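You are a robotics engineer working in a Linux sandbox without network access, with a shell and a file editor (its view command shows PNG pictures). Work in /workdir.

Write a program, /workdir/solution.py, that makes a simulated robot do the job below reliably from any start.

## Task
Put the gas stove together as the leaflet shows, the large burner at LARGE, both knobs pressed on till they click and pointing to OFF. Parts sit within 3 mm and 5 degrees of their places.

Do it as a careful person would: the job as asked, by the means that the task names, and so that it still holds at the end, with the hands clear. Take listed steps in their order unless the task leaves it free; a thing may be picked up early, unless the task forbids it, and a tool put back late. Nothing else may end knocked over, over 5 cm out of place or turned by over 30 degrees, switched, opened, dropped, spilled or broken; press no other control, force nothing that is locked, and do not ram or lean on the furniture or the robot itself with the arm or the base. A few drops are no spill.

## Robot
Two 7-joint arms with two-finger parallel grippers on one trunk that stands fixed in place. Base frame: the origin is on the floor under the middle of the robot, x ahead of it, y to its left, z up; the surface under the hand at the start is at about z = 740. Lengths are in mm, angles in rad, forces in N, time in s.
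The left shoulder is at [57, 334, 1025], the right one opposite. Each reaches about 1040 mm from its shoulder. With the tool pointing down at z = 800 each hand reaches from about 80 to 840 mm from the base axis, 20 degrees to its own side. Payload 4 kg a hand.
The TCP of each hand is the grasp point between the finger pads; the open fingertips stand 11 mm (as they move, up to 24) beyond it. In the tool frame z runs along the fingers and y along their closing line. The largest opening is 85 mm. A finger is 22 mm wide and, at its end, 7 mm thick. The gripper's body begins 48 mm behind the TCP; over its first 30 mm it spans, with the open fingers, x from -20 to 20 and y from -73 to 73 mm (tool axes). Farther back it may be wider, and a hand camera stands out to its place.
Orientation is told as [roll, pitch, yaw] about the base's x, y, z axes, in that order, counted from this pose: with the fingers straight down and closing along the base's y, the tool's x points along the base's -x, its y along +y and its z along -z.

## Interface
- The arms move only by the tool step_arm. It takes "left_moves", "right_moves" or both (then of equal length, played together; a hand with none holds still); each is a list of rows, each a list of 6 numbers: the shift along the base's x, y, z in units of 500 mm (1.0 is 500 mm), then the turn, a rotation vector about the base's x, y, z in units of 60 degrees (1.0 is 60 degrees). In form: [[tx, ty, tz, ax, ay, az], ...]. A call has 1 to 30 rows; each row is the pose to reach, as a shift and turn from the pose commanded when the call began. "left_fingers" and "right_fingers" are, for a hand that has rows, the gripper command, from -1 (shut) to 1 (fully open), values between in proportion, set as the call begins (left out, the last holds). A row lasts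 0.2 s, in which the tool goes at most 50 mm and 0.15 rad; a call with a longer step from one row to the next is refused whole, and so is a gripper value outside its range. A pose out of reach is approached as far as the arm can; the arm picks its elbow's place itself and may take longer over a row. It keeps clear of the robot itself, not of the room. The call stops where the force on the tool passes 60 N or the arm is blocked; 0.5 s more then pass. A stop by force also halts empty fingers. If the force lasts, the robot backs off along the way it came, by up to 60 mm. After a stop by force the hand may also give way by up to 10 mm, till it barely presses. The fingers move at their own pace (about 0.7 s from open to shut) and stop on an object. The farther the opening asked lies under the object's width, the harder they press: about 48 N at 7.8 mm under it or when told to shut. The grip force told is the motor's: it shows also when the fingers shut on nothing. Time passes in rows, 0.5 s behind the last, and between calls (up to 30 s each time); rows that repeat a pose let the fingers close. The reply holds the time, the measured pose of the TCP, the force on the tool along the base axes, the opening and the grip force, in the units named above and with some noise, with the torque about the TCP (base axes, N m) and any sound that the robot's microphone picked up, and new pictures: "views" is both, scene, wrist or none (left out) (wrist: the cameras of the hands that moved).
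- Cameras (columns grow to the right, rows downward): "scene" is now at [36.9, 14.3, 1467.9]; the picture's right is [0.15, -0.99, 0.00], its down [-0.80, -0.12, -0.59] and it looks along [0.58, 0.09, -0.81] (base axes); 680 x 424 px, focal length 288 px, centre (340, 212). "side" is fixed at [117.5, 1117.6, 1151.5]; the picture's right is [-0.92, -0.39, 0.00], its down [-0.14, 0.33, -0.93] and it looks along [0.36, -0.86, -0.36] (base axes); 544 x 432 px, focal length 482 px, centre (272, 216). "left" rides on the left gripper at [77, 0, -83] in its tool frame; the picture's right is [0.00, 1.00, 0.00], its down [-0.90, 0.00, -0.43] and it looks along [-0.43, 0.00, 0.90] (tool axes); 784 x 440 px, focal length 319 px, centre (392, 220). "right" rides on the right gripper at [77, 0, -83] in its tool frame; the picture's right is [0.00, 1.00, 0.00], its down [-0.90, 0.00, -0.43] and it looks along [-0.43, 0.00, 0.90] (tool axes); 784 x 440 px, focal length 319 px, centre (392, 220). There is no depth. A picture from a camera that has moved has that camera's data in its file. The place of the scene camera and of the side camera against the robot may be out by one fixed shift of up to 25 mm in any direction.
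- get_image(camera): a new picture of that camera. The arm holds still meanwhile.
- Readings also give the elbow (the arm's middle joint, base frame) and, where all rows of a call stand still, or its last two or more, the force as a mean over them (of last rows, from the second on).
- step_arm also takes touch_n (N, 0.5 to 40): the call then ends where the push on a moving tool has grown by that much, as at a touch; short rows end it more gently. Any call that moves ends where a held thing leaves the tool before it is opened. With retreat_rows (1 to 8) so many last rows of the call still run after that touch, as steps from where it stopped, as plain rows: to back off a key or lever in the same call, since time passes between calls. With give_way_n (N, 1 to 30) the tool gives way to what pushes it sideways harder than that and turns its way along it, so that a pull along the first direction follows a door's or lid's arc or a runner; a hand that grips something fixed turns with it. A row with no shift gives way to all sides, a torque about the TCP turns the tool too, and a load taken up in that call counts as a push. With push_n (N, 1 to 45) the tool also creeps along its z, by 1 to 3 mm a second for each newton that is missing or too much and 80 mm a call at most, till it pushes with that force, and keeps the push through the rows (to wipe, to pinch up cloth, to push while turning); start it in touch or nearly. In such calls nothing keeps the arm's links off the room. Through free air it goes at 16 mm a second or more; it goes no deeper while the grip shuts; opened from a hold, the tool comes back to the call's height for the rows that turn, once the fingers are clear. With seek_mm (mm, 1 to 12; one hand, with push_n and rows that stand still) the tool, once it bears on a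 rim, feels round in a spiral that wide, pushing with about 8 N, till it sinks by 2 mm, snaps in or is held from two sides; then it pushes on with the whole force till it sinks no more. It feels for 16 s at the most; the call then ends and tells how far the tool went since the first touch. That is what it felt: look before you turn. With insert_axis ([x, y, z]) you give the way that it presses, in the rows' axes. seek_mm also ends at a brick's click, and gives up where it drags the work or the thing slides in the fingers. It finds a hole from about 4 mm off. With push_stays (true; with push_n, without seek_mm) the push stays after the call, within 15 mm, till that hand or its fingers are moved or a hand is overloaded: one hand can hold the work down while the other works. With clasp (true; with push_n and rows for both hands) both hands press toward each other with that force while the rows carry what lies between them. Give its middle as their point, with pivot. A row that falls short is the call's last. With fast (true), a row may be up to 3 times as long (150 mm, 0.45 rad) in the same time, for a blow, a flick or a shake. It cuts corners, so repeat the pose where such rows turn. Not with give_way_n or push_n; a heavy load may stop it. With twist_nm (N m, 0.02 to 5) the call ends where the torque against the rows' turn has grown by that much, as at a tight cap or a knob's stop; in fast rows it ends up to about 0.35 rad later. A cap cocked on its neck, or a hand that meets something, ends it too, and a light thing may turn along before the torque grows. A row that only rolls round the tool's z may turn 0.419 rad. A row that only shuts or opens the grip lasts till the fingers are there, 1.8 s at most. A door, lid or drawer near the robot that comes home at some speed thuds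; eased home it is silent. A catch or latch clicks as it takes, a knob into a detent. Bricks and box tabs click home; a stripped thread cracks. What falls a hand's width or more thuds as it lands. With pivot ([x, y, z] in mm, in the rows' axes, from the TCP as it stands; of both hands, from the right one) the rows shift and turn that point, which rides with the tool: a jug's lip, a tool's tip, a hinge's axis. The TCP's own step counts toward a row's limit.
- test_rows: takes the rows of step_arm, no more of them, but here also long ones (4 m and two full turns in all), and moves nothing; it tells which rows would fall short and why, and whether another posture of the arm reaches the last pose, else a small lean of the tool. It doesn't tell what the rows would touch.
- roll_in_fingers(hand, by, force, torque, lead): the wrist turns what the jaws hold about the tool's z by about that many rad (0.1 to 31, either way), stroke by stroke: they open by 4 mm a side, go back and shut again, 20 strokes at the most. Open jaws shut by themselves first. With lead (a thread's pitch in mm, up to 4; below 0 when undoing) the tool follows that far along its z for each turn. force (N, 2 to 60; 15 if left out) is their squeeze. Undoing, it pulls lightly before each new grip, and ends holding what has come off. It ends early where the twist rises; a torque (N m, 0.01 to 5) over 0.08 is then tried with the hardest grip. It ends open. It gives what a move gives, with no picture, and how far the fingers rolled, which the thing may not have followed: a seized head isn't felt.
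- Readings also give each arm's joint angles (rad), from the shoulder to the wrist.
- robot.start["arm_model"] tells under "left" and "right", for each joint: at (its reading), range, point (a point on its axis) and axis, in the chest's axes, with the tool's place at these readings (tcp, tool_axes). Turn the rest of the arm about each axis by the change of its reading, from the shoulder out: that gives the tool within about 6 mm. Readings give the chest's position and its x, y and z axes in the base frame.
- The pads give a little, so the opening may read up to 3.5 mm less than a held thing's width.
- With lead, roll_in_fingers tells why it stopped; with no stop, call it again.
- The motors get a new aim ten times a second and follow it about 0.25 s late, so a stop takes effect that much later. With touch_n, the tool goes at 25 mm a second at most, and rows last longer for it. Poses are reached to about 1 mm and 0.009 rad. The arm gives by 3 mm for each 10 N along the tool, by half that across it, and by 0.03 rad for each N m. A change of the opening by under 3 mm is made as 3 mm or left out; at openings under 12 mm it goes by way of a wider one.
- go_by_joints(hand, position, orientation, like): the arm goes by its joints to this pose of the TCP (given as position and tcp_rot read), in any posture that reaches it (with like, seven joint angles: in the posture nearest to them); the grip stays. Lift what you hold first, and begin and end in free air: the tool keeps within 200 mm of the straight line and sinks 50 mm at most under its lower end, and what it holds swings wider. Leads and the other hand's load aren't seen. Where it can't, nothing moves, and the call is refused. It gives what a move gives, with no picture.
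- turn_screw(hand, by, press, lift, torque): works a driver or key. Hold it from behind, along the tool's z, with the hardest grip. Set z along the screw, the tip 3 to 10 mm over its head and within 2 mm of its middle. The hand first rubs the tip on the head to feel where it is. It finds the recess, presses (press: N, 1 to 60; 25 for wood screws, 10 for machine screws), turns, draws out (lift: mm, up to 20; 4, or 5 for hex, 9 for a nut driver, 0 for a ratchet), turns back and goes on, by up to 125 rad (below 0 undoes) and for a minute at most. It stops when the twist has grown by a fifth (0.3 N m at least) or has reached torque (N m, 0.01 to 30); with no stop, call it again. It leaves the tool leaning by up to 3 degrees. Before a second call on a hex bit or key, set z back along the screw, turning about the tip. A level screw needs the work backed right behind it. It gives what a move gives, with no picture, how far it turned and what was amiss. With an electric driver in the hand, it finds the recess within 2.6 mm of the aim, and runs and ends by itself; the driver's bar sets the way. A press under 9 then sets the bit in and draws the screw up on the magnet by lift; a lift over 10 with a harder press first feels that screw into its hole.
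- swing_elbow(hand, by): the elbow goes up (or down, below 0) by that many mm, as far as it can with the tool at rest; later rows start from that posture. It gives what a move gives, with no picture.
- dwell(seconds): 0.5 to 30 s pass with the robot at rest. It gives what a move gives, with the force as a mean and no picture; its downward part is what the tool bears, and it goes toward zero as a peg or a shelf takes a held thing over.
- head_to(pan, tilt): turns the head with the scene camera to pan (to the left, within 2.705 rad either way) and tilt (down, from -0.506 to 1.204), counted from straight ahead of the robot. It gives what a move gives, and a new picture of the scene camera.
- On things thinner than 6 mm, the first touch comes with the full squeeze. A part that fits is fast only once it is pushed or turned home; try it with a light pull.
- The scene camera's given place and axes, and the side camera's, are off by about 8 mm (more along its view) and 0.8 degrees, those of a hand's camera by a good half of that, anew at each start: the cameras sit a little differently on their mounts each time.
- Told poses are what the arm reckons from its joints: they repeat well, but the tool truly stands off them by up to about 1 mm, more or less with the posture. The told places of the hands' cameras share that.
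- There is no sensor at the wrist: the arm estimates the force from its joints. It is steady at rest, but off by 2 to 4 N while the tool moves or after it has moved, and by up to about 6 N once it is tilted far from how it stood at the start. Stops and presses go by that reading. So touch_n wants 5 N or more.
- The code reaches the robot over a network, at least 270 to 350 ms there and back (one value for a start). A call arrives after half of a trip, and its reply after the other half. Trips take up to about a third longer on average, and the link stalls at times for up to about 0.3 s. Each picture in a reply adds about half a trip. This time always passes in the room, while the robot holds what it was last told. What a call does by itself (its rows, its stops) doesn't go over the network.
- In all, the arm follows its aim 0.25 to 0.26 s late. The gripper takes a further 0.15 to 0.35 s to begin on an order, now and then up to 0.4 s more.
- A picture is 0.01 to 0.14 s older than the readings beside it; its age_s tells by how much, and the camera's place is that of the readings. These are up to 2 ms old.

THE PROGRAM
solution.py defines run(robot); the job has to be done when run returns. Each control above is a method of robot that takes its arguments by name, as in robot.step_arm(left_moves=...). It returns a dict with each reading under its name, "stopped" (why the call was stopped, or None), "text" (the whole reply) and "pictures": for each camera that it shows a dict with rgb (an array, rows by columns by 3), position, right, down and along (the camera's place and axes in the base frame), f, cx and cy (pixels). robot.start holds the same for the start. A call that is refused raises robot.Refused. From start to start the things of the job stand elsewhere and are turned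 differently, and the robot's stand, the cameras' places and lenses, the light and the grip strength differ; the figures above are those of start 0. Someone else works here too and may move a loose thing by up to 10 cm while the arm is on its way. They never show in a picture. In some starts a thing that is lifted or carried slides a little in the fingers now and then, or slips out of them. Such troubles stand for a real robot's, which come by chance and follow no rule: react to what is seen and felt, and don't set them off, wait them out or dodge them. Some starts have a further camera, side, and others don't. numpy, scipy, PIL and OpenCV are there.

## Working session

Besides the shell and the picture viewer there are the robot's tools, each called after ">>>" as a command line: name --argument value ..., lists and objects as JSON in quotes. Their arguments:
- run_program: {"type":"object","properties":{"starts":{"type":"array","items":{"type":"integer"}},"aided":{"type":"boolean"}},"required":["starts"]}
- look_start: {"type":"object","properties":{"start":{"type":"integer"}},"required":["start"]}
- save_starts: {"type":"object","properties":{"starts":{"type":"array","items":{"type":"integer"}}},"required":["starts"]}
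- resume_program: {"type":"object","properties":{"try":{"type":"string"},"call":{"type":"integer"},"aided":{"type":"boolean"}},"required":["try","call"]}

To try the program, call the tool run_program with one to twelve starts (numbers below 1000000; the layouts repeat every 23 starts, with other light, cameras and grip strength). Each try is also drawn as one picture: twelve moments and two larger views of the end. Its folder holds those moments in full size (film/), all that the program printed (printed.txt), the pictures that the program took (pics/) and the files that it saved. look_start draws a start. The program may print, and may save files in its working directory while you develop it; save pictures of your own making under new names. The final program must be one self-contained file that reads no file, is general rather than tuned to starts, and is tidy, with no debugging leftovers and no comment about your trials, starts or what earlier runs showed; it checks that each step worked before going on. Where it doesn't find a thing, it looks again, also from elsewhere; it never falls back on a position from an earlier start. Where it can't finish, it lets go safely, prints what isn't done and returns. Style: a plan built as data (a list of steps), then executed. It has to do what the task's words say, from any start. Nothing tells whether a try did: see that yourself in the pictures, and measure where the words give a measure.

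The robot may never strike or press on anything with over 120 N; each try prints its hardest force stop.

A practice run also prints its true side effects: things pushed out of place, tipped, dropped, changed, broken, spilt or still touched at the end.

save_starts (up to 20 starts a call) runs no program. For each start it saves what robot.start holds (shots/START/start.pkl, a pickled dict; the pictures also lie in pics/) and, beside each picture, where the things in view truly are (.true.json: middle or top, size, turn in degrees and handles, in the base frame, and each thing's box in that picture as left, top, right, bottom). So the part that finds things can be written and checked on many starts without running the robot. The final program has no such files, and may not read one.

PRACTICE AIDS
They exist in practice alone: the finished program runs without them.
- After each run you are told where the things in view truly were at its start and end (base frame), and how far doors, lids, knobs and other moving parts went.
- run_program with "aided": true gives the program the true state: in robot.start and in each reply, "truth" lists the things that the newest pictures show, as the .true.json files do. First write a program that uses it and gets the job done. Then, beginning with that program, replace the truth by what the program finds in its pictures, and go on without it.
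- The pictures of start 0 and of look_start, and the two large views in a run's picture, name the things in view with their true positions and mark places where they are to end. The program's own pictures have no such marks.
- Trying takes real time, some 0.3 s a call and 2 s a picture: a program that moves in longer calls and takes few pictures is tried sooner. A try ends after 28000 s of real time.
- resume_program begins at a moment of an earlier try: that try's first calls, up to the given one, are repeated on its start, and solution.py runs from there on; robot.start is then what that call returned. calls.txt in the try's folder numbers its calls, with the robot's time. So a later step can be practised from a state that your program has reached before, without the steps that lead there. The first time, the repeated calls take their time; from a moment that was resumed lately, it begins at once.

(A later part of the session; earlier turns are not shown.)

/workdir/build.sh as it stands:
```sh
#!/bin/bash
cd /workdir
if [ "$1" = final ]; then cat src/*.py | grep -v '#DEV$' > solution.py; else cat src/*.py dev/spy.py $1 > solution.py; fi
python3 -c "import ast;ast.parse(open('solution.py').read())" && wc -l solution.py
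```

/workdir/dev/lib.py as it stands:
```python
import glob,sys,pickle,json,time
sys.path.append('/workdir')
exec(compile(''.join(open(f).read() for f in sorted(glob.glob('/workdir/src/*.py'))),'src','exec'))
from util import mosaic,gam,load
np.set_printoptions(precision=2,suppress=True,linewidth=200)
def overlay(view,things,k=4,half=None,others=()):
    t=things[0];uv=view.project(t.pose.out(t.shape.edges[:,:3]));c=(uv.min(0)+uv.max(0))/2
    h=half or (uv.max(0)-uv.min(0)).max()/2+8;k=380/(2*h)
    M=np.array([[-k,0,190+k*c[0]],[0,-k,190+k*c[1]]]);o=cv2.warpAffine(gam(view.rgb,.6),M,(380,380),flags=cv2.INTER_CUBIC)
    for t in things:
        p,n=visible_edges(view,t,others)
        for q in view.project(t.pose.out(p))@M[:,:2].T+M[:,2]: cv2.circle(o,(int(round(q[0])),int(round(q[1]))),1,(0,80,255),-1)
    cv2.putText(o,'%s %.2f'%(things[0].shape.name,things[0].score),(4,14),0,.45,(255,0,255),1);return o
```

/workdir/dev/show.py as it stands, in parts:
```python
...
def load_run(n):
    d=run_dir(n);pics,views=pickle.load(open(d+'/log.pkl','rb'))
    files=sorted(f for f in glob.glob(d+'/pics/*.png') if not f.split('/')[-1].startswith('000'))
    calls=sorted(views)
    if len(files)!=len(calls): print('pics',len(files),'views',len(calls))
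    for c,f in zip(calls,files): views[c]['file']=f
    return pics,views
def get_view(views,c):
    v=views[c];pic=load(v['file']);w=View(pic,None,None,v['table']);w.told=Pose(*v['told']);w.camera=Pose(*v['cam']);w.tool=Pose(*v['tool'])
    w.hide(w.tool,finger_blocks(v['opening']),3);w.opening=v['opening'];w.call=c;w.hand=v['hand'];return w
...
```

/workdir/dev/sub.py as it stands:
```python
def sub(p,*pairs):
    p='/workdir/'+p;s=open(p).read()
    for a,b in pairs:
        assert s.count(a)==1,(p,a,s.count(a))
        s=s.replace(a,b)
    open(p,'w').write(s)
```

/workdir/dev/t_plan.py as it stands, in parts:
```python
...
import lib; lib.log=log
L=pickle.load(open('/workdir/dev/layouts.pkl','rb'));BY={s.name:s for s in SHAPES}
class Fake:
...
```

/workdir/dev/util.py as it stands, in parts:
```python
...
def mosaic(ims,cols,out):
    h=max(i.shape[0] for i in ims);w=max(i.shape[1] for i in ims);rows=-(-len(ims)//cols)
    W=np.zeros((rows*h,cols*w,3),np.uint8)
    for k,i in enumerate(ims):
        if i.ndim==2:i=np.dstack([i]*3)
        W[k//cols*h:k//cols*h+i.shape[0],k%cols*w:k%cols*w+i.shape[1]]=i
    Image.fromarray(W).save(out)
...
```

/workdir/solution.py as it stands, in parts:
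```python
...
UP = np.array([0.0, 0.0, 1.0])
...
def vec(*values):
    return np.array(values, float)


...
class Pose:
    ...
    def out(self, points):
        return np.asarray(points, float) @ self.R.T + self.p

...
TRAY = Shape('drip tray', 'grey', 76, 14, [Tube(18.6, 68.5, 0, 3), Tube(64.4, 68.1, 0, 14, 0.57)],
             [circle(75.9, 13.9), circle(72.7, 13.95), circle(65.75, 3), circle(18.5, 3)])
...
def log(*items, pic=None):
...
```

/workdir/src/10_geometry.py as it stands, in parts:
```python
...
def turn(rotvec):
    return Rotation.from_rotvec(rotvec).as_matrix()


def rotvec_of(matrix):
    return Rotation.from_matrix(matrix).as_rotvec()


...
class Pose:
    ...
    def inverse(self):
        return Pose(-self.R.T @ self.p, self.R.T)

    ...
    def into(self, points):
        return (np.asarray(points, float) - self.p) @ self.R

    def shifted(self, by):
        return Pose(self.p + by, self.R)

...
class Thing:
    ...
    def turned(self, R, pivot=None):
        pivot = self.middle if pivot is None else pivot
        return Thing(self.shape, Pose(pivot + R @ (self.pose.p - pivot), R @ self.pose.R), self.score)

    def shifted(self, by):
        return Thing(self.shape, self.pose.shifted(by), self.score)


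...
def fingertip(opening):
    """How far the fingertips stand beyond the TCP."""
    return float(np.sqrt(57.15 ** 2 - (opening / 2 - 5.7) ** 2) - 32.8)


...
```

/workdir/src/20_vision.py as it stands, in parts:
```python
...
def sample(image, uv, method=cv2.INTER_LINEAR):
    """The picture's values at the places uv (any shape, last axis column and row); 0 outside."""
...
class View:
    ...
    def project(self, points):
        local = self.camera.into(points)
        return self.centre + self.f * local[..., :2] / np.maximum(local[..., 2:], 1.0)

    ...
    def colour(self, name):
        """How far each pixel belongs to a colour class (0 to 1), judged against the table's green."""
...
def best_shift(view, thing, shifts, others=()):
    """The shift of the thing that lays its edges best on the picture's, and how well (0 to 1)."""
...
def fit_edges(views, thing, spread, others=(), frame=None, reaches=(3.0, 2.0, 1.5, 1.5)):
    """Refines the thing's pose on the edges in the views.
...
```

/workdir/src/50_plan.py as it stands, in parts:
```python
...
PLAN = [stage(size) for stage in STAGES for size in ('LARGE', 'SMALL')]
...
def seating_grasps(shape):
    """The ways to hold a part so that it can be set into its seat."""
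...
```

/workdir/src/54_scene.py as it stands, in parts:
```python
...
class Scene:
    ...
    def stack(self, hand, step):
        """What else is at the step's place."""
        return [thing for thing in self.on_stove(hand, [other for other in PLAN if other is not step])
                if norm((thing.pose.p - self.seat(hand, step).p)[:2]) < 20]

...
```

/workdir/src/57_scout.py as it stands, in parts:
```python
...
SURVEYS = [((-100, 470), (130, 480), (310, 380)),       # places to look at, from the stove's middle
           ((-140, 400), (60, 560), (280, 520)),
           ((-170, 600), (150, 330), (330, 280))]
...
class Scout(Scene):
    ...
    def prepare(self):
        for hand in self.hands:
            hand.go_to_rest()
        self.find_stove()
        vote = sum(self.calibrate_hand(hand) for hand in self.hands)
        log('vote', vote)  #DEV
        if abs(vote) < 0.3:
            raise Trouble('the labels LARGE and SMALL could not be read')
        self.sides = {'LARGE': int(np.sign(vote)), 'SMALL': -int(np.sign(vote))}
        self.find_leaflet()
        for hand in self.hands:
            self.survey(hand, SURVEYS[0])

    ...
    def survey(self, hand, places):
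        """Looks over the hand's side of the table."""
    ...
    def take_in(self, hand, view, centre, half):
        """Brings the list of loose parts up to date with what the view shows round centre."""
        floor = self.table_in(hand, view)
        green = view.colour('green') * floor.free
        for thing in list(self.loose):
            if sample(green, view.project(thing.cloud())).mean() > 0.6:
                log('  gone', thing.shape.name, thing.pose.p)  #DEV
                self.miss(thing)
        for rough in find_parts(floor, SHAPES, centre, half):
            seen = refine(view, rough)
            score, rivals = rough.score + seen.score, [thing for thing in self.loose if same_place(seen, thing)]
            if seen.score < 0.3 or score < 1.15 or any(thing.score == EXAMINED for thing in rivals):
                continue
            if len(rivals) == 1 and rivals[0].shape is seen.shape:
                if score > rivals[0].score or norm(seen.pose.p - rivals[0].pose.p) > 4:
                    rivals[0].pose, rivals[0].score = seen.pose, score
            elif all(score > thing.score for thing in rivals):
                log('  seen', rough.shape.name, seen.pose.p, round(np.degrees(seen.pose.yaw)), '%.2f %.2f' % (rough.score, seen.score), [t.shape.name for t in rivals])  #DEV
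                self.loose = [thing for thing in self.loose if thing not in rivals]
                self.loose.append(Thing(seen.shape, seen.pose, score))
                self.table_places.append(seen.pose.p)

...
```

View /workdir/pics/m.png

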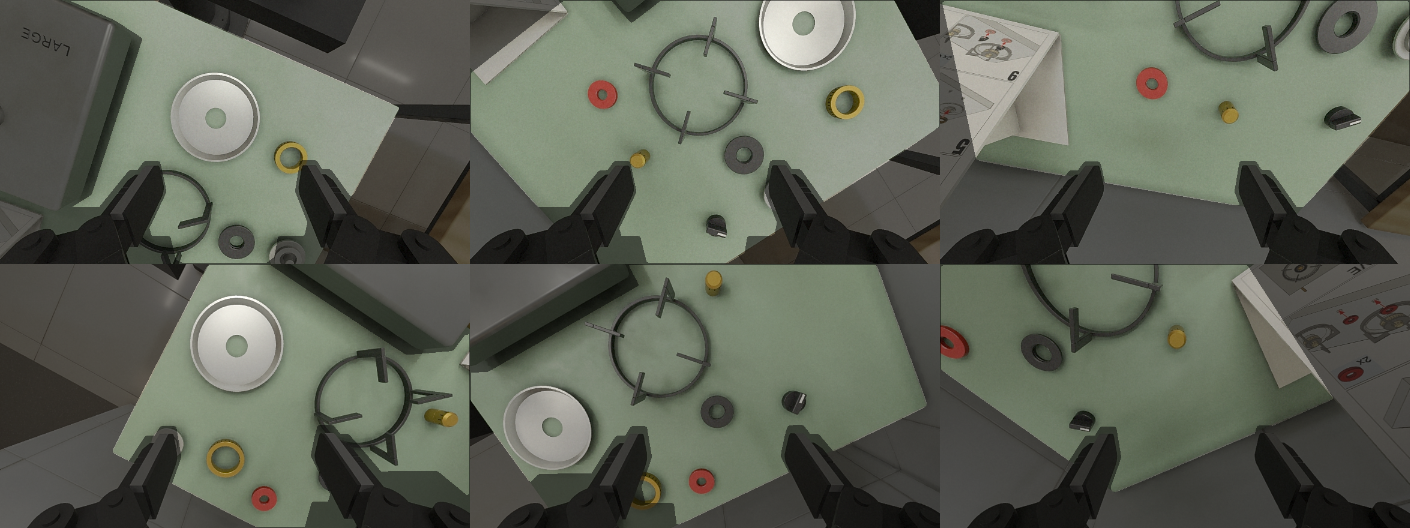

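```bash
cd /workdir && python3 - <<'E'
import sys; sys.path.insert(0,'/workdir/dev')
from sub import sub
sub('src/57_scout.py',("score < 1.15 or","score < 1.3 or"),
("""        for hand in self.hands:
            self.survey(hand, SURVEYS[0])
""","""        for places in SURVEYS:
            for hand in self.hands:
                if Counter(step.shape for step in PLAN) - Counter(thing.shape for thing in self.loose):
                    self.survey(hand, places)
"""))
E
./build.sh
```

```text
2285 solution.py
```

>>> run_program --starts '[4,9]'

```text
start 4: the program ran to its end; ended at 391 s after 172 calls; force stops 0; side effects: none; picture: runs/013_start4/film.png
truly, at the start (base frame, mm): gas stove middle [508.0, -55.0, 785.0], turned -92.0 degrees; drip tray middle [380.0, 312.0, 747.0], turned -84.0 degrees; large burner cup middle [307.0, 516.0, 757.0], turned -42.0 degrees; large flame ring middle [500.0, -647.0, 747.0], turned -44.0 degrees; centre burner middle [878.0, 187.0, 757.0], turned -147.0 degrees; pan support middle [583.0, 337.0, 773.0], turned -89.0 degrees; large burner lid middle [658.0, 563.0, 745.0], turned 89.0 degrees; knob ring middle [735.0, 254.0, 744.0], turned 148.0 degrees; drip tray middle [395.0, -422.0, 747.0], turned -90.0 degrees; small burner cup middle [357.0, -600.0, 757.0], turned 36.0 degrees; small flame ring middle [414.0, 512.0, 747.0], turned 33.0 degrees; centre burner middle [746.0, -350.0, 757.0], turned 47.0 degrees; pan support middle [591.0, -449.0, 773.0], turned -93.0 degrees; small burner lid middle [838.0, -555.0, 745.0], turned -179.0 degrees; knob ring middle [884.0, -340.0, 744.0], turned 44.0 degrees; stove knob middle [736.0, 392.0, 754.0], turned -111.0 degrees
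truly, at the end (base frame, mm): gas stove middle [508.0, -55.0, 785.0], turned -92.0 degrees; drip tray middle [530.0, 79.0, 817.0], turned -88.0 degrees; large burner cup middle [307.0, 516.0, 757.0], turned -42.0 degrees; large flame ring middle [500.0, -647.0, 747.0], turned -44.0 degrees; centre burner middle [878.0, 187.0, 757.0], turned -147.0 degrees; pan support middle [583.0, 337.0, 773.0], turned -89.0 degrees; large burner lid middle [658.0, 563.0, 745.0], turned 89.0 degrees; knob ring middle [735.0, 254.0, 744.0], turned 148.0 degrees; drip tray middle [521.0, -190.0, 817.0], turned -93.0 degrees; small burner cup middle [357.0, -600.0, 757.0], turned 36.0 degrees; small flame ring middle [414.0, 512.0, 747.0], turned 33.0 degrees; centre burner middle [746.0, -350.0, 757.0], turned 47.0 degrees; pan support middle [591.0, -449.0, 773.0], turned -93.0 degrees; small burner lid middle [838.0, -555.0, 745.0], turned -179.0 degrees; knob ring middle [884.0, -340.0, 744.0], turned 44.0 degrees; stove knob middle [736.0, 392.0, 754.0], turned -111.0 degrees
At the drip tray at SMALL: the drip tray does not lie in the fingers as it should.
At the large burner cup at LARGE: the large burner cup is not where it was seen.
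At the large burner cup at LARGE: the large burner cup is not where it was seen.
At the large burner cup at LARGE: the large burner cup is not where it was seen.
At the large burner cup at LARGE: the large burner cup is not where it was seen.
At the large burner cup at LARGE: the large burner cup is not where it was seen.
At the large burner cup at LARGE: the large burner cup is not where it was seen.
At the large burner cup at LARGE: the large burner cup is not where it was seen.
At the large burner cup at LARGE: the large burner cup is not where it was seen.
At the large burner cup at LARGE: the large burner cup is not where it was seen.
Stopped: too many attempts: the large burner cup at LARGE.
Not done: the large burner cup at LARGE, the small burner cup at SMALL, the centre burner at LARGE, the centre burner at SMALL, the large flame ring at LARGE, the small flame ring at SMALL, the large burner lid at LARGE, the small burner lid at SMALL, the pan support at LARGE, the pan support at SMALL, the knob ring at LARGE, the knob ring at SMALL, the knob at LARGE, the knob at SMALL.

start 9: the program ran to its end; ended at 824 s after 353 calls; force stops 0; side effects: none; picture: runs/013_start9/film.png
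truly, at the start (base frame, mm): gas stove middle [447.0, -44.0, 785.0], turned -94.0 degrees; drip tray middle [393.0, 338.0, 747.0], turned -83.0 degrees; large burner cup middle [267.0, 480.0, 757.0], turned 83.0 degrees; large flame ring middle [619.0, -677.0, 747.0], turned 158.0 degrees; centre burner middle [664.0, 221.0, 757.0], turned 88.0 degrees; pan support middle [621.0, 344.0, 773.0], turned 83.0 degrees; large burner lid middle [688.0, 515.0, 745.0], turned -105.0 degrees; knob ring middle [517.0, 503.0, 744.0], turned 58.0 degrees; drip tray middle [341.0, -428.0, 747.0], turned -73.0 degrees; small burner cup middle [306.0, -579.0, 757.0], turned 104.0 degrees; small flame ring middle [354.0, 474.0, 747.0], turned -92.0 degrees; centre burner middle [611.0, -369.0, 757.0], turned 125.0 degrees; pan support middle [539.0, -486.0, 773.0], turned -90.0 degrees; small burner lid middle [400.0, -676.0, 745.0], turned 111.0 degrees; knob ring middle [728.0, -429.0, 744.0], turned 54.0 degrees; stove knob middle [795.0, 260.0, 754.0], turned 128.0 degrees
truly, at the end (base frame, mm): gas stove middle [447.0, -44.0, 785.0], turned -94.0 degrees; drip tray middle [475.0, 89.0, 817.0], turned -84.0 degrees; large burner cup middle [474.0, 89.0, 830.0], turned 78.0 degrees; large flame ring middle [475.0, 89.0, 839.0], turned 154.0 degrees; centre burner middle [474.0, 89.0, 849.0], turned 84.0 degrees; pan support middle [475.0, 89.0, 843.0], turned 86.0 degrees; large burner lid middle [474.0, 89.0, 846.0], turned -109.0 degrees; knob ring middle [326.0, 23.0, 814.0], turned 69.0 degrees; drip tray middle [456.0, -180.0, 817.0], turned -75.0 degrees; small burner cup middle [456.0, -180.0, 830.0], turned 100.0 degrees; small flame ring middle [456.0,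 -180.0, 839.0], turned -96.0 degrees; centre burner middle [456.0, -180.0, 849.0], turned 122.0 degrees; pan support middle [456.0, -180.0, 843.0], turned -94.0 degrees; small burner lid middle [457.0, -181.0, 846.0], turned 107.0 degrees; knob ring middle [318.0, -96.0, 814.0], turned 5.0 degrees; stove knob middle [326.0, 24.0, 832.0], turned -93.0 degrees
The stove is put together.
```

```bash
cd /workdir && grep -v "travel" runs/013_start4/log.txt | sed -n '22,75p' | cut -c1-210; cd dev && python3 show.py 13.4 60 135 "held,held wide,before grasp,examine"
```

```text
[48 123s]   seen knob [ 638.43 -603.2   740.83] 152 0.91 0.83 []
[48 123s]   seen small burner cup [ 357.5  -599.47  740.84] 0 0.91 0.99 []
[48 123s]   seen pan support [ 591.85 -448.6   740.83] 87 0.81 0.92 []
[50 128s]   seen small burner lid [ 838.06 -554.66  740.84] 0 0.86 0.88 []
[52 134s]   seen knob ring [ 884.03 -340.29  740.84] 0 0.93 0.98 []
[52 134s] wall 984.92 [615.4477683426409, 984.9156734446293, 984.4560732369123]
[52 134s] ===== the drip tray at LARGE
[54 138s] transfer left cost 0.1 [420.64 381.13 767.94] [0.5 0.  2.6] -> [0.49 0.   2.58]
[56 144s] before grasp [ 0.77 -0.06  0.34] -0.00 0.90
[59 150s] grip -0.60 [-0.83 -0.07 -0.35] [ 0.3 -0.1 -0.3]
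[62 157s] held level [-3.9  -0.36  3.59] 0.61 free [-3.22 -1.69  0.5 ] [1.31 0.36 0.06] 0.75
[62 157s] guide burner post [-0.63 -0.19 -0.  ] [-0.63 -0.19 -0.  ] 1.00
[64 161s] down [ 0.58 -0.08  0.17] [ 0.5 -1.3  3.4] 2.40
[67 167s] check 1 [ 0.09 -0.87  0.04] 0.79 free [ 0.17 -0.81  0.15] 0.06 0.79 twist 0.00
[67 167s] ===== the drip tray at SMALL
[69 171s] transfer right cost 0.1 [ 434.5  -493.37  768.74] [-0.5   0.   -2.64] -> [-0.5   0.   -2.65]
[71 177s] before grasp [ 0.8  -0.1  -0.19] -0.00 0.96
[74 183s] grip 0.10 [-0.1   0.37 -0.33] [-1.  -0.8  2.5]
[77 190s] held level [9.2  1.66 0.75] 0.19 free [ 9.46  3.09 -2.14] [-0.81  0.74 -0.14] 0.22
[77 190s] held wide [1.66 1.47 4.36] [-0.42 -9.95 -0.11] 0.26
[77 190s] TROUBLE the drip tray does not lie in the fingers as it should
[78 193s] held level [ 8.62  2.5  -1.47] 0.20 free [ 9.52  3.58 -3.52] [-1.09  0.61 -0.12] 0.23
[78 193s] held wide [1.72 1.43 4.51] [ -0.5  -10.12  -0.08] 0.24
[79 193s] put down [ 426.48 -515.61  768.74] [-0.49  0.   -2.62] lean 0.00
[81 204s]    > step_arm stopped in row 10 (right hand): touch
[81 204s] down [ 0.42 -0.59  2.66] [-0.3 -1.7  2.9] 2.90
[83 208s] ===== the drip tray at SMALL
[94 237s] examine drip tray [ 381.83 -445.2   740.84] [ 387.62 -444.24  748.31] tilt 0.09 0.95
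[95 237s] transfer right cost 0.2 [ 408.66 -522.78  768.74] [-0.5   0.   -2.88] -> [-0.5   0.   -2.91]
[98 248s] before grasp [-0.09 -0.53 -0.01] -0.00 0.95
[101 254s] grip 0.60 [-0.38  0.31 -0.31] [-0.8 -1.   1.4]
[104 262s] held level [-2.66  0.18  3.76] 0.67 free [-2.24  1.39  0.94] [-1.38  0.37 -0.06] 0.84
[104 262s] guide burner post [-0.03 -0.21 -0.  ] [-0.03 -0.21 -0.  ] 0.88
[106 266s] down [ 0.39 -0.29  0.14] [-0.7 -0.1  5. ] 4.10
[109 272s] check 1 [ 0.34 -0.13 -0.  ] 0.85 free [ 0.34 -0.12 -0.02] 0.08 0.85 twist 0.00
[109 272s] ===== the large burner cup at LARGE
[111 278s] transfer left cost 1.0 [307.98 516.86 764.81] [-0.    0.14  1.05] -> [0.   0.14 1.01]
[113 281s] before grasp [-0.34 -0.31 -0.35] 0.00 0.88
[113 281s]   gone large burner cup [307.44 515.91 740.03]
[113 281s] TROUBLE the large burner cup is not where it was seen
[113 281s] ===== the large burner cup at LARGE
[115 284s]   seen large burner cup [307.19 515.68 740.03] 0 0.60 0.95 []
[116 284s] transfer left cost 1.0 [307.73 516.63 764.8 ] [0.   0.14 1.05] -> [0.   0.14 1.01]
[118 289s] before grasp [-0.23  0.15 -0.39] 0.00 0.91
[118 289s]   gone large burner cup [307.19 515.68 740.03]
[118 289s] TROUBLE the large burner cup is not where it was seen
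[118 289s] ===== the large burner cup at LARGE
[120 292s]   seen large burner cup [306.97 515.69 740.03] 0 0.70 0.95 []
[121 292s] transfer left cost 1.0 [307.51 516.65 764.8 ] [0.   0.14 1.05] -> [0.   0.14 1.01]
[123 297s] before grasp [ 0.19 -0.06 -0.25] 0.00 0.86
[123 297s]   gone large burner cup [306.97 515.69 740.03]
[123 297s] TROUBLE the large burner cup is not where it was seen
[123 297s] ===== the large burner cup at LARGE
[127 304s]   seen large burner cup [307.75 515.71 740.03] 0 0.71 0.87 []
15
```

View /workdir/pics/m.png

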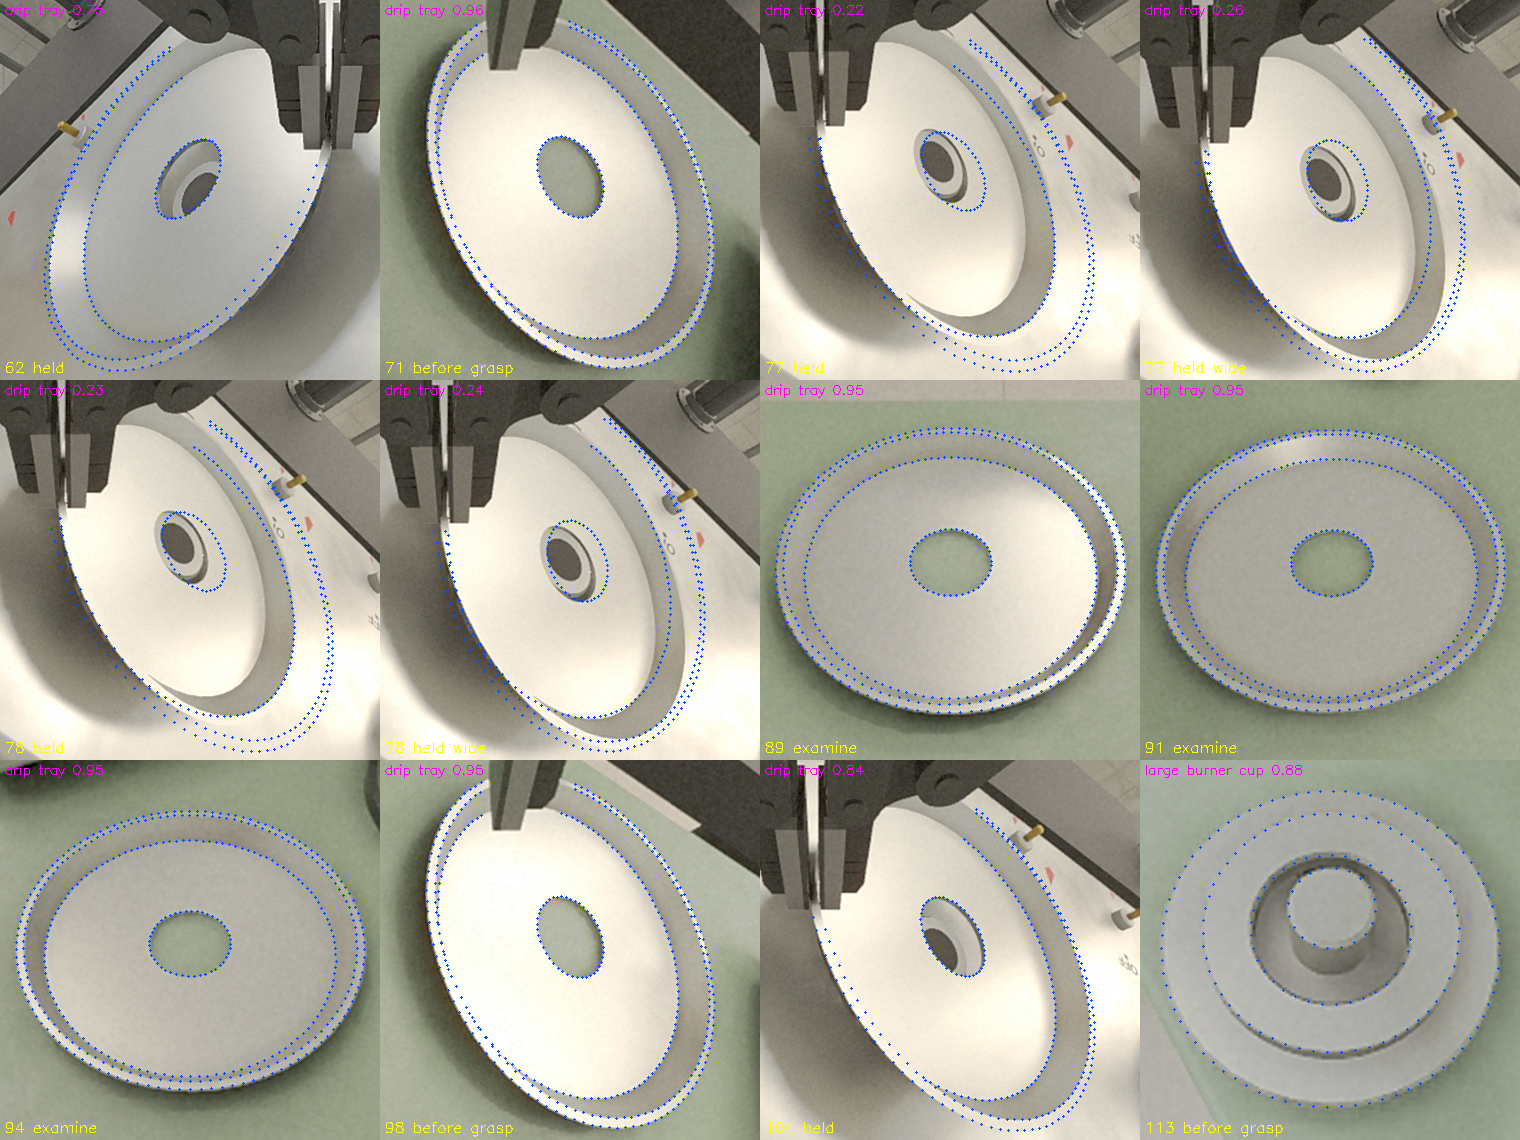

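```bash
cd /workdir/dev && cat > /tmp/t.py <<'E'
import sys; sys.path.insert(0,'/workdir/dev')
from show import *
pics,views=load_run('13.4');ims=[]
for c in (113,115,40):
    v=get_view(views,c);print(c,v.table,np.log(v.table[1]**2/v.table[0]/v.table[2]))
    uv=v.project(vec(307,516,762)+vec(28,0,-3));print('  cup',sample(v.rgb,uv[None]))
    m=np.dstack([v.colour('grey'),v.colour('green'),v.colour('dark')])*255
    ims+=[cv2.resize(i,None,fx=.6,fy=.6) for i in (v.rgb,m.astype(np.uint8))]
mosaic([ims[i] for i in (0,2,4,1,3,5)],3,'/workdir/pics/m.png')
v=get_view(views,77);g=seating_grasps(TRAY)[1];t=Thing(TRAY,v.tool@g.tool.inverse());pv=v.tool.out(UP*(fingertip(3.5)-6))
for sag in np.arange(-6,7)*.035:
    u=t.turned(turn(v.tool.R[:,0]*sag),pv);sh=np.stack(np.meshgrid(np.arange(-17.5,18,.7),[-1.4,-.7,0,.7,1.4],np.arange(-3.5,3.6,.7)),-1).reshape(-1,3)@v.tool.R.T
    s,sc=best_shift(v,u,sh);f=fit_edges([v],u.shifted(s),(3,3,3,.06,.1,.06),frame=v.tool.R)
    print('%.2f %.2f %.2f'%(sag,sc,f.score),np.degrees(rotvec_of(f.pose.R@t.pose.R.T)@v.tool.R),(f.pose.out(t.pose.into(pv))-pv)@v.tool.R)
E
python3 /tmp/t.py
```

```text
113 [122. 135. 115.] 0.2615963837803522
  cup [[116 116 105]]
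115 [121. 133. 112.] 0.2664088395516719
  cup [[128 129 122]]
40 [ 97. 108.  88.] 0.31221466126685005
  cup [[119 120 115]]
-0.21 0.21 0.16 [-11.41   0.26   0.05] [ 4.57 -2.07  1.17]
-0.18 0.21 0.14 [-10.25   0.35   0.08] [-3.46 -1.59  3.84]
-0.14 0.21 0.13 [-7.92  0.21  0.04] [-5.57 -2.05  0.32]
-0.11 0.22 0.14 [-6.2  -0.73 -0.15] [-16.     0.35   4.54]
-0.07 0.21 0.13 [-2.87 -0.73 -0.14] [-14.87  -0.18  -2.83]
-0.04 0.21 0.13 [-1.77 -0.36 -0.07] [-13.01  -1.53   0.58]
0.00 0.21 0.14 [ 0.01 -0.25 -0.05] [-12.28  -1.49  -1.46]
0.04 0.21 0.15 [0.84 0.26 0.05] [-10.31  -1.96   5.12]
0.07 0.20 0.13 [2.4  0.6  0.12] [-9.94 -1.7   3.2 ]
0.11 0.20 0.14 [ 5.83 -0.28 -0.05] [-8.46 -0.83 -2.65]
0.14 0.20 0.13 [ 7.85 -0.43 -0.08] [-6.11 -0.68  3.33]
0.18 0.20 0.13 [10.76 -0.51 -0.1 ] [-2.95 -1.84  0.17]
0.21 0.21 0.12 [12.15  0.32  0.06] [-1.48 -2.34  2.03]
```

View /workdir/pics/m.png

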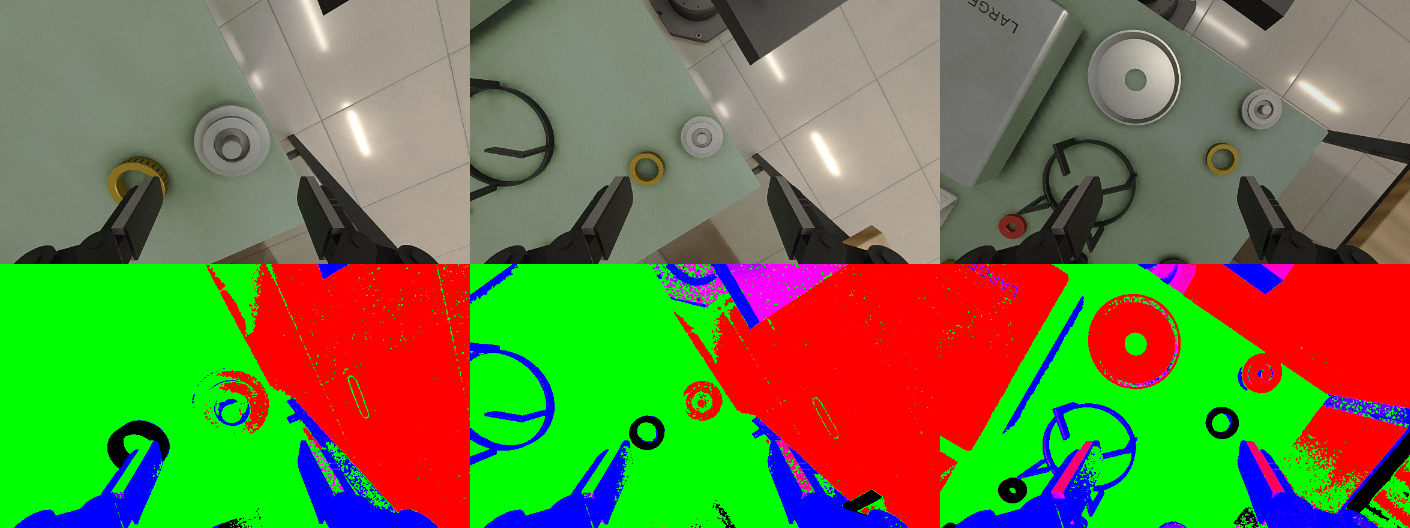

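```bash
cd /workdir/dev && cat > /tmp/t.py <<'E'
import sys; sys.path.insert(0,'/workdir/dev')
from show import *
pics,views=load_run('13.4');ims=[]
v=get_view(views,77);g=seating_grasps(TRAY)[0];t=Thing(TRAY,v.tool@g.tool.inverse());pv=v.tool.out(UP*(fingertip(3.5)-6))
for sag in np.arange(-5,6)*.035:
    u=t.turned(turn(v.tool.R[:,0]*sag),pv);sh=np.stack(np.meshgrid(np.arange(-17.5,18,.7),[-1.4,-.7,0,.7,1.4],np.arange(-3.5,3.6,.7)),-1).reshape(-1,3)@v.tool.R.T
    t0=time.time();s,sc=best_shift(v,u,sh);t1=time.time();f=fit_edges([v],u.shifted(s),(3,3,3,.06,.1,.06),frame=v.tool.R)
    print('%.2f %.2f %.2f'%(sag,sc,f.score),np.degrees(rotvec_of(f.pose.R@t.pose.R.T)@v.tool.R),(f.pose.out(t.pose.into(pv))-pv)@v.tool.R,'%.2f %.2f s'%(t1-t0,time.time()-t1))
E
python3 /tmp/t.py; grep -h "held" ../runs/01[23]_*/log.txt | grep -c wide; grep -h -A7 "===== the \(drip\|pan\)" ../runs/012_*/log.txt ../runs/013_start9/log.txt | grep -h "held" | cut -c1-130 | head -5; grep -v travel ../runs/013_start9/log.txt | tail -42 | cut -c1-200
```

```text
-0.18 0.35 0.36 [-8.55 -1.41  0.29] [ 2.93 -1.4  -0.83] 0.09 0.02 s
-0.14 0.48 0.83 [-5.56 -1.39  0.3 ] [2.75 0.55 1.92] 0.06 0.01 s
-0.11 0.65 0.83 [-5.56 -1.4   0.29] [2.77 0.55 1.93] 0.06 0.01 s
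-0.07 0.52 0.82 [-5.55 -1.41  0.27] [2.8  0.54 1.96] 0.06 0.01 s
-0.04 0.30 0.21 [-2.62  0.79 -0.15] [ 8.53  0.17 -6.27] 0.06 0.01 s
0.00 0.31 0.22 [-0.81  0.74 -0.14] [ 9.02  2.45 -2.95] 0.06 0.01 s
0.04 0.28 0.13 [ 1.61  0.65 -0.12] [-17.89   0.25   3.1 ] 0.06 0.01 s
0.07 0.27 0.17 [ 4.79 -1.    0.21] [ 7.85 -0.77  1.  ] 0.06 0.01 s
0.11 0.30 0.24 [ 6.03  1.1  -0.23] [13.79  1.3  -3.03] 0.06 0.01 s
0.14 0.30 0.21 [ 7.58  0.79 -0.16] [13.68  0.84  1.87] 0.06 0.01 s
0.18 0.27 0.20 [10.04  0.14 -0.03] [14.24  1.01  3.16] 0.06 0.01 s
3
[61 150s] held level [ 3.16 -3.21  1.96] 0.39 free [ 3.59 -1.55  2.1 ] [ 1.61 -0.1  -0.04] 0.67
[77 186s] held level [-1.92  1.72  3.51] 0.56 free [-1.83  2.03  1.24] [-1.54  0.07 -0.01] 0.82
[213 488s] held level [-0.12 -0.42  0.23] 0.81 free [-0.32 -0.41 -0.02] [ 0.2  -0.66  0.19] 0.81
[229 527s] held level [ 0.01 -0.4  -0.85] 0.85 free [-0.08 -0.4  -0.92] [ 0.06 -0.29  0.04] 0.86
[269 620s] transfer left cost 1.2 [792.78 257.24 766.34] [ 0.   -0.13  0.37] -> [ 0.   -0.14  2.81]
[271 625s] before grasp [ 0.02  1.46 -0.41] 0.72 0.70
[274 632s] grip -1.90 [ 0.4  -0.47  0.07] [-0.6  0.6  0.5]
[278 644s] held level [-0.69 -0.1   1.74] 0.69 free [-0.93 -0.1   1.28] [-0.3  -1.63 -2.23] 0.75
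[278 644s] guide spindle [-0.08 -0.94 -0.  ] [-0.08 -0.94 -8.  ] 0.57
[280 649s]    > step_arm stopped in row 7 (left hand): touch
[280 649s] down [ 0.62 -0.02 10.02] [0.  0.6 1.8] 36.10
[283 653s] held level [-0.09  0.12 -0.09] 0.69 free [-0.15  0.26 -0.6 ] [-0.31 -1.34 -0.52] 0.76
[283 653s] guide spindle [ 0.01 -1.04 -0.  ] [ 0.01 -1.04 -8.  ] 0.60
[285 658s]    > step_arm stopped in row 7 (left hand): touch
[285 658s] down [0.13 0.31 9.42] [-0.7  1.4  2.5] 36.10
[288 662s] held level [-0.22 -0.18 -0.11] 0.71 free [-0.3  -0.07 -0.89] [-0.23 -1.84 -0.52] 0.77
[288 662s] guide spindle [-0.45 -0.07 -0.  ] [-0.45 -0.07 -8.  ] 0.66
[290 667s] down [-0.22  0.47 -0.35] [ 0.5 -0.1  2.8] 36.10
[293 672s] check 1 [ 0.32 -0.38 -0.  ] 0.78 free [-0.11 -0.59 -0.5 ] 1.12 0.81 twist 0.44
[293 672s] ===== the knob at LARGE
[296 680s]    > step_arm heard: snap | stopped in row 14 (left hand): touch
[296 680s] pressed 25.00 [0.01 0.01 0.2 ] [-1.  -0.1  0.1] True
[300 685s] check 1 [ 0.57 -0.6   0.  ] 0.75 free [ 0.15 -0.88 -0.54] 1.50 0.77 twist 0.10
[300 685s] ===== the knob at SMALL
[302 689s] transfer right cost 4.1 [ 850.93 -465.28  766.22] [ 0.    0.27 -3.22] -> [-0.    0.27 -1.12]
[304 696s] before grasp [ 0.24  0.46 -0.02] 1.79 0.82
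[307 702s] grip -0.50 [0.34 0.16 0.1 ] [0.7 0.3 0.7]
[311 714s] held level [-0.37 -0.16  0.53] 0.86 free [-0.39 -0.3   0.59] [0.07 0.21 2.2 ] 0.87
[311 714s] guide spindle [-0.12  0.09  0.  ] [-0.12  0.09 -8.  ] 0.92
[313 720s]    > step_arm stopped in row 8 (right hand): touch
[313 720s] down [0.4  0.02 0.87] [ 0.   0.8 -0.8] 37.50
[316 725s] check 1 [0.29 0.17 0.01] 0.83 free [0.25 0.23 1.93] 0.69 0.90 twist 0.36
[316 725s] ===== the knob at SMALL
[319 732s]    > step_arm heard: snap | stopped in row 14 (right hand): touch
[319 732s] pressed 25.00 [-0.04 -0.53 -0.1 ] [ 0.4 -1.   1.5] True
[323 737s] check 1 [-0.21  0.35 -0.  ] 0.89 free [ 0.06  0.1  -0.28] 0.91 0.92 twist 0.25
[323 737s] ===== the knob at SMALL
[329 754s] follow left 0.08 [ 0.11 -0.49 -0.  ]
[334 768s] check 2 [ 0.38 -0.49 -0.04] 0.83 free [ 0.35 -0.08 -2.4 ] 0.84 0.88 twist 0.00
[334 768s] check 2 [ 1.5   0.09 -0.1 ] 0.77 free [ 1.5  -0.06 -1.32] 0.26 0.80 twist 0.02
[339 782s] check 2 [ 1.46 -0.41 -0.02] 0.81 free [ 1.57 -0.69 -1.62] 0.32 0.83 twist 0.00
[339 782s] check 2 [ 1.05 -0.38 -0.08] 0.83 free [ 1.07 -0.27 -0.85] 0.10 0.84 twist 0.38
[345 801s] check 2 [ 0.24 -0.92 -0.02] 0.75 free [ 0.63 -1.01 -1.89] 5.28 0.82 twist 0.00
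[345 801s] check 2 [ 0.14 -0.35 -0.01] 0.84 free [ 0.08 -0.46 -0.99] 0.98 0.83 twist 0.17
[351 817s] check 2 [-0.41 -0.02 -0.01] 0.85 free [-0.5  -0.23 -1.03] 1.46 0.86 twist 0.00
[351 817s] check 2 [ 0.1   0.15 -0.01] 0.87 free [ 0.07 -0.14 -0.66] 0.81 0.85 twist 1.19
```

```bash
cd /workdir/dev && python3 show.py 13.9 277 312 "held,guide"
```

```text
8
```

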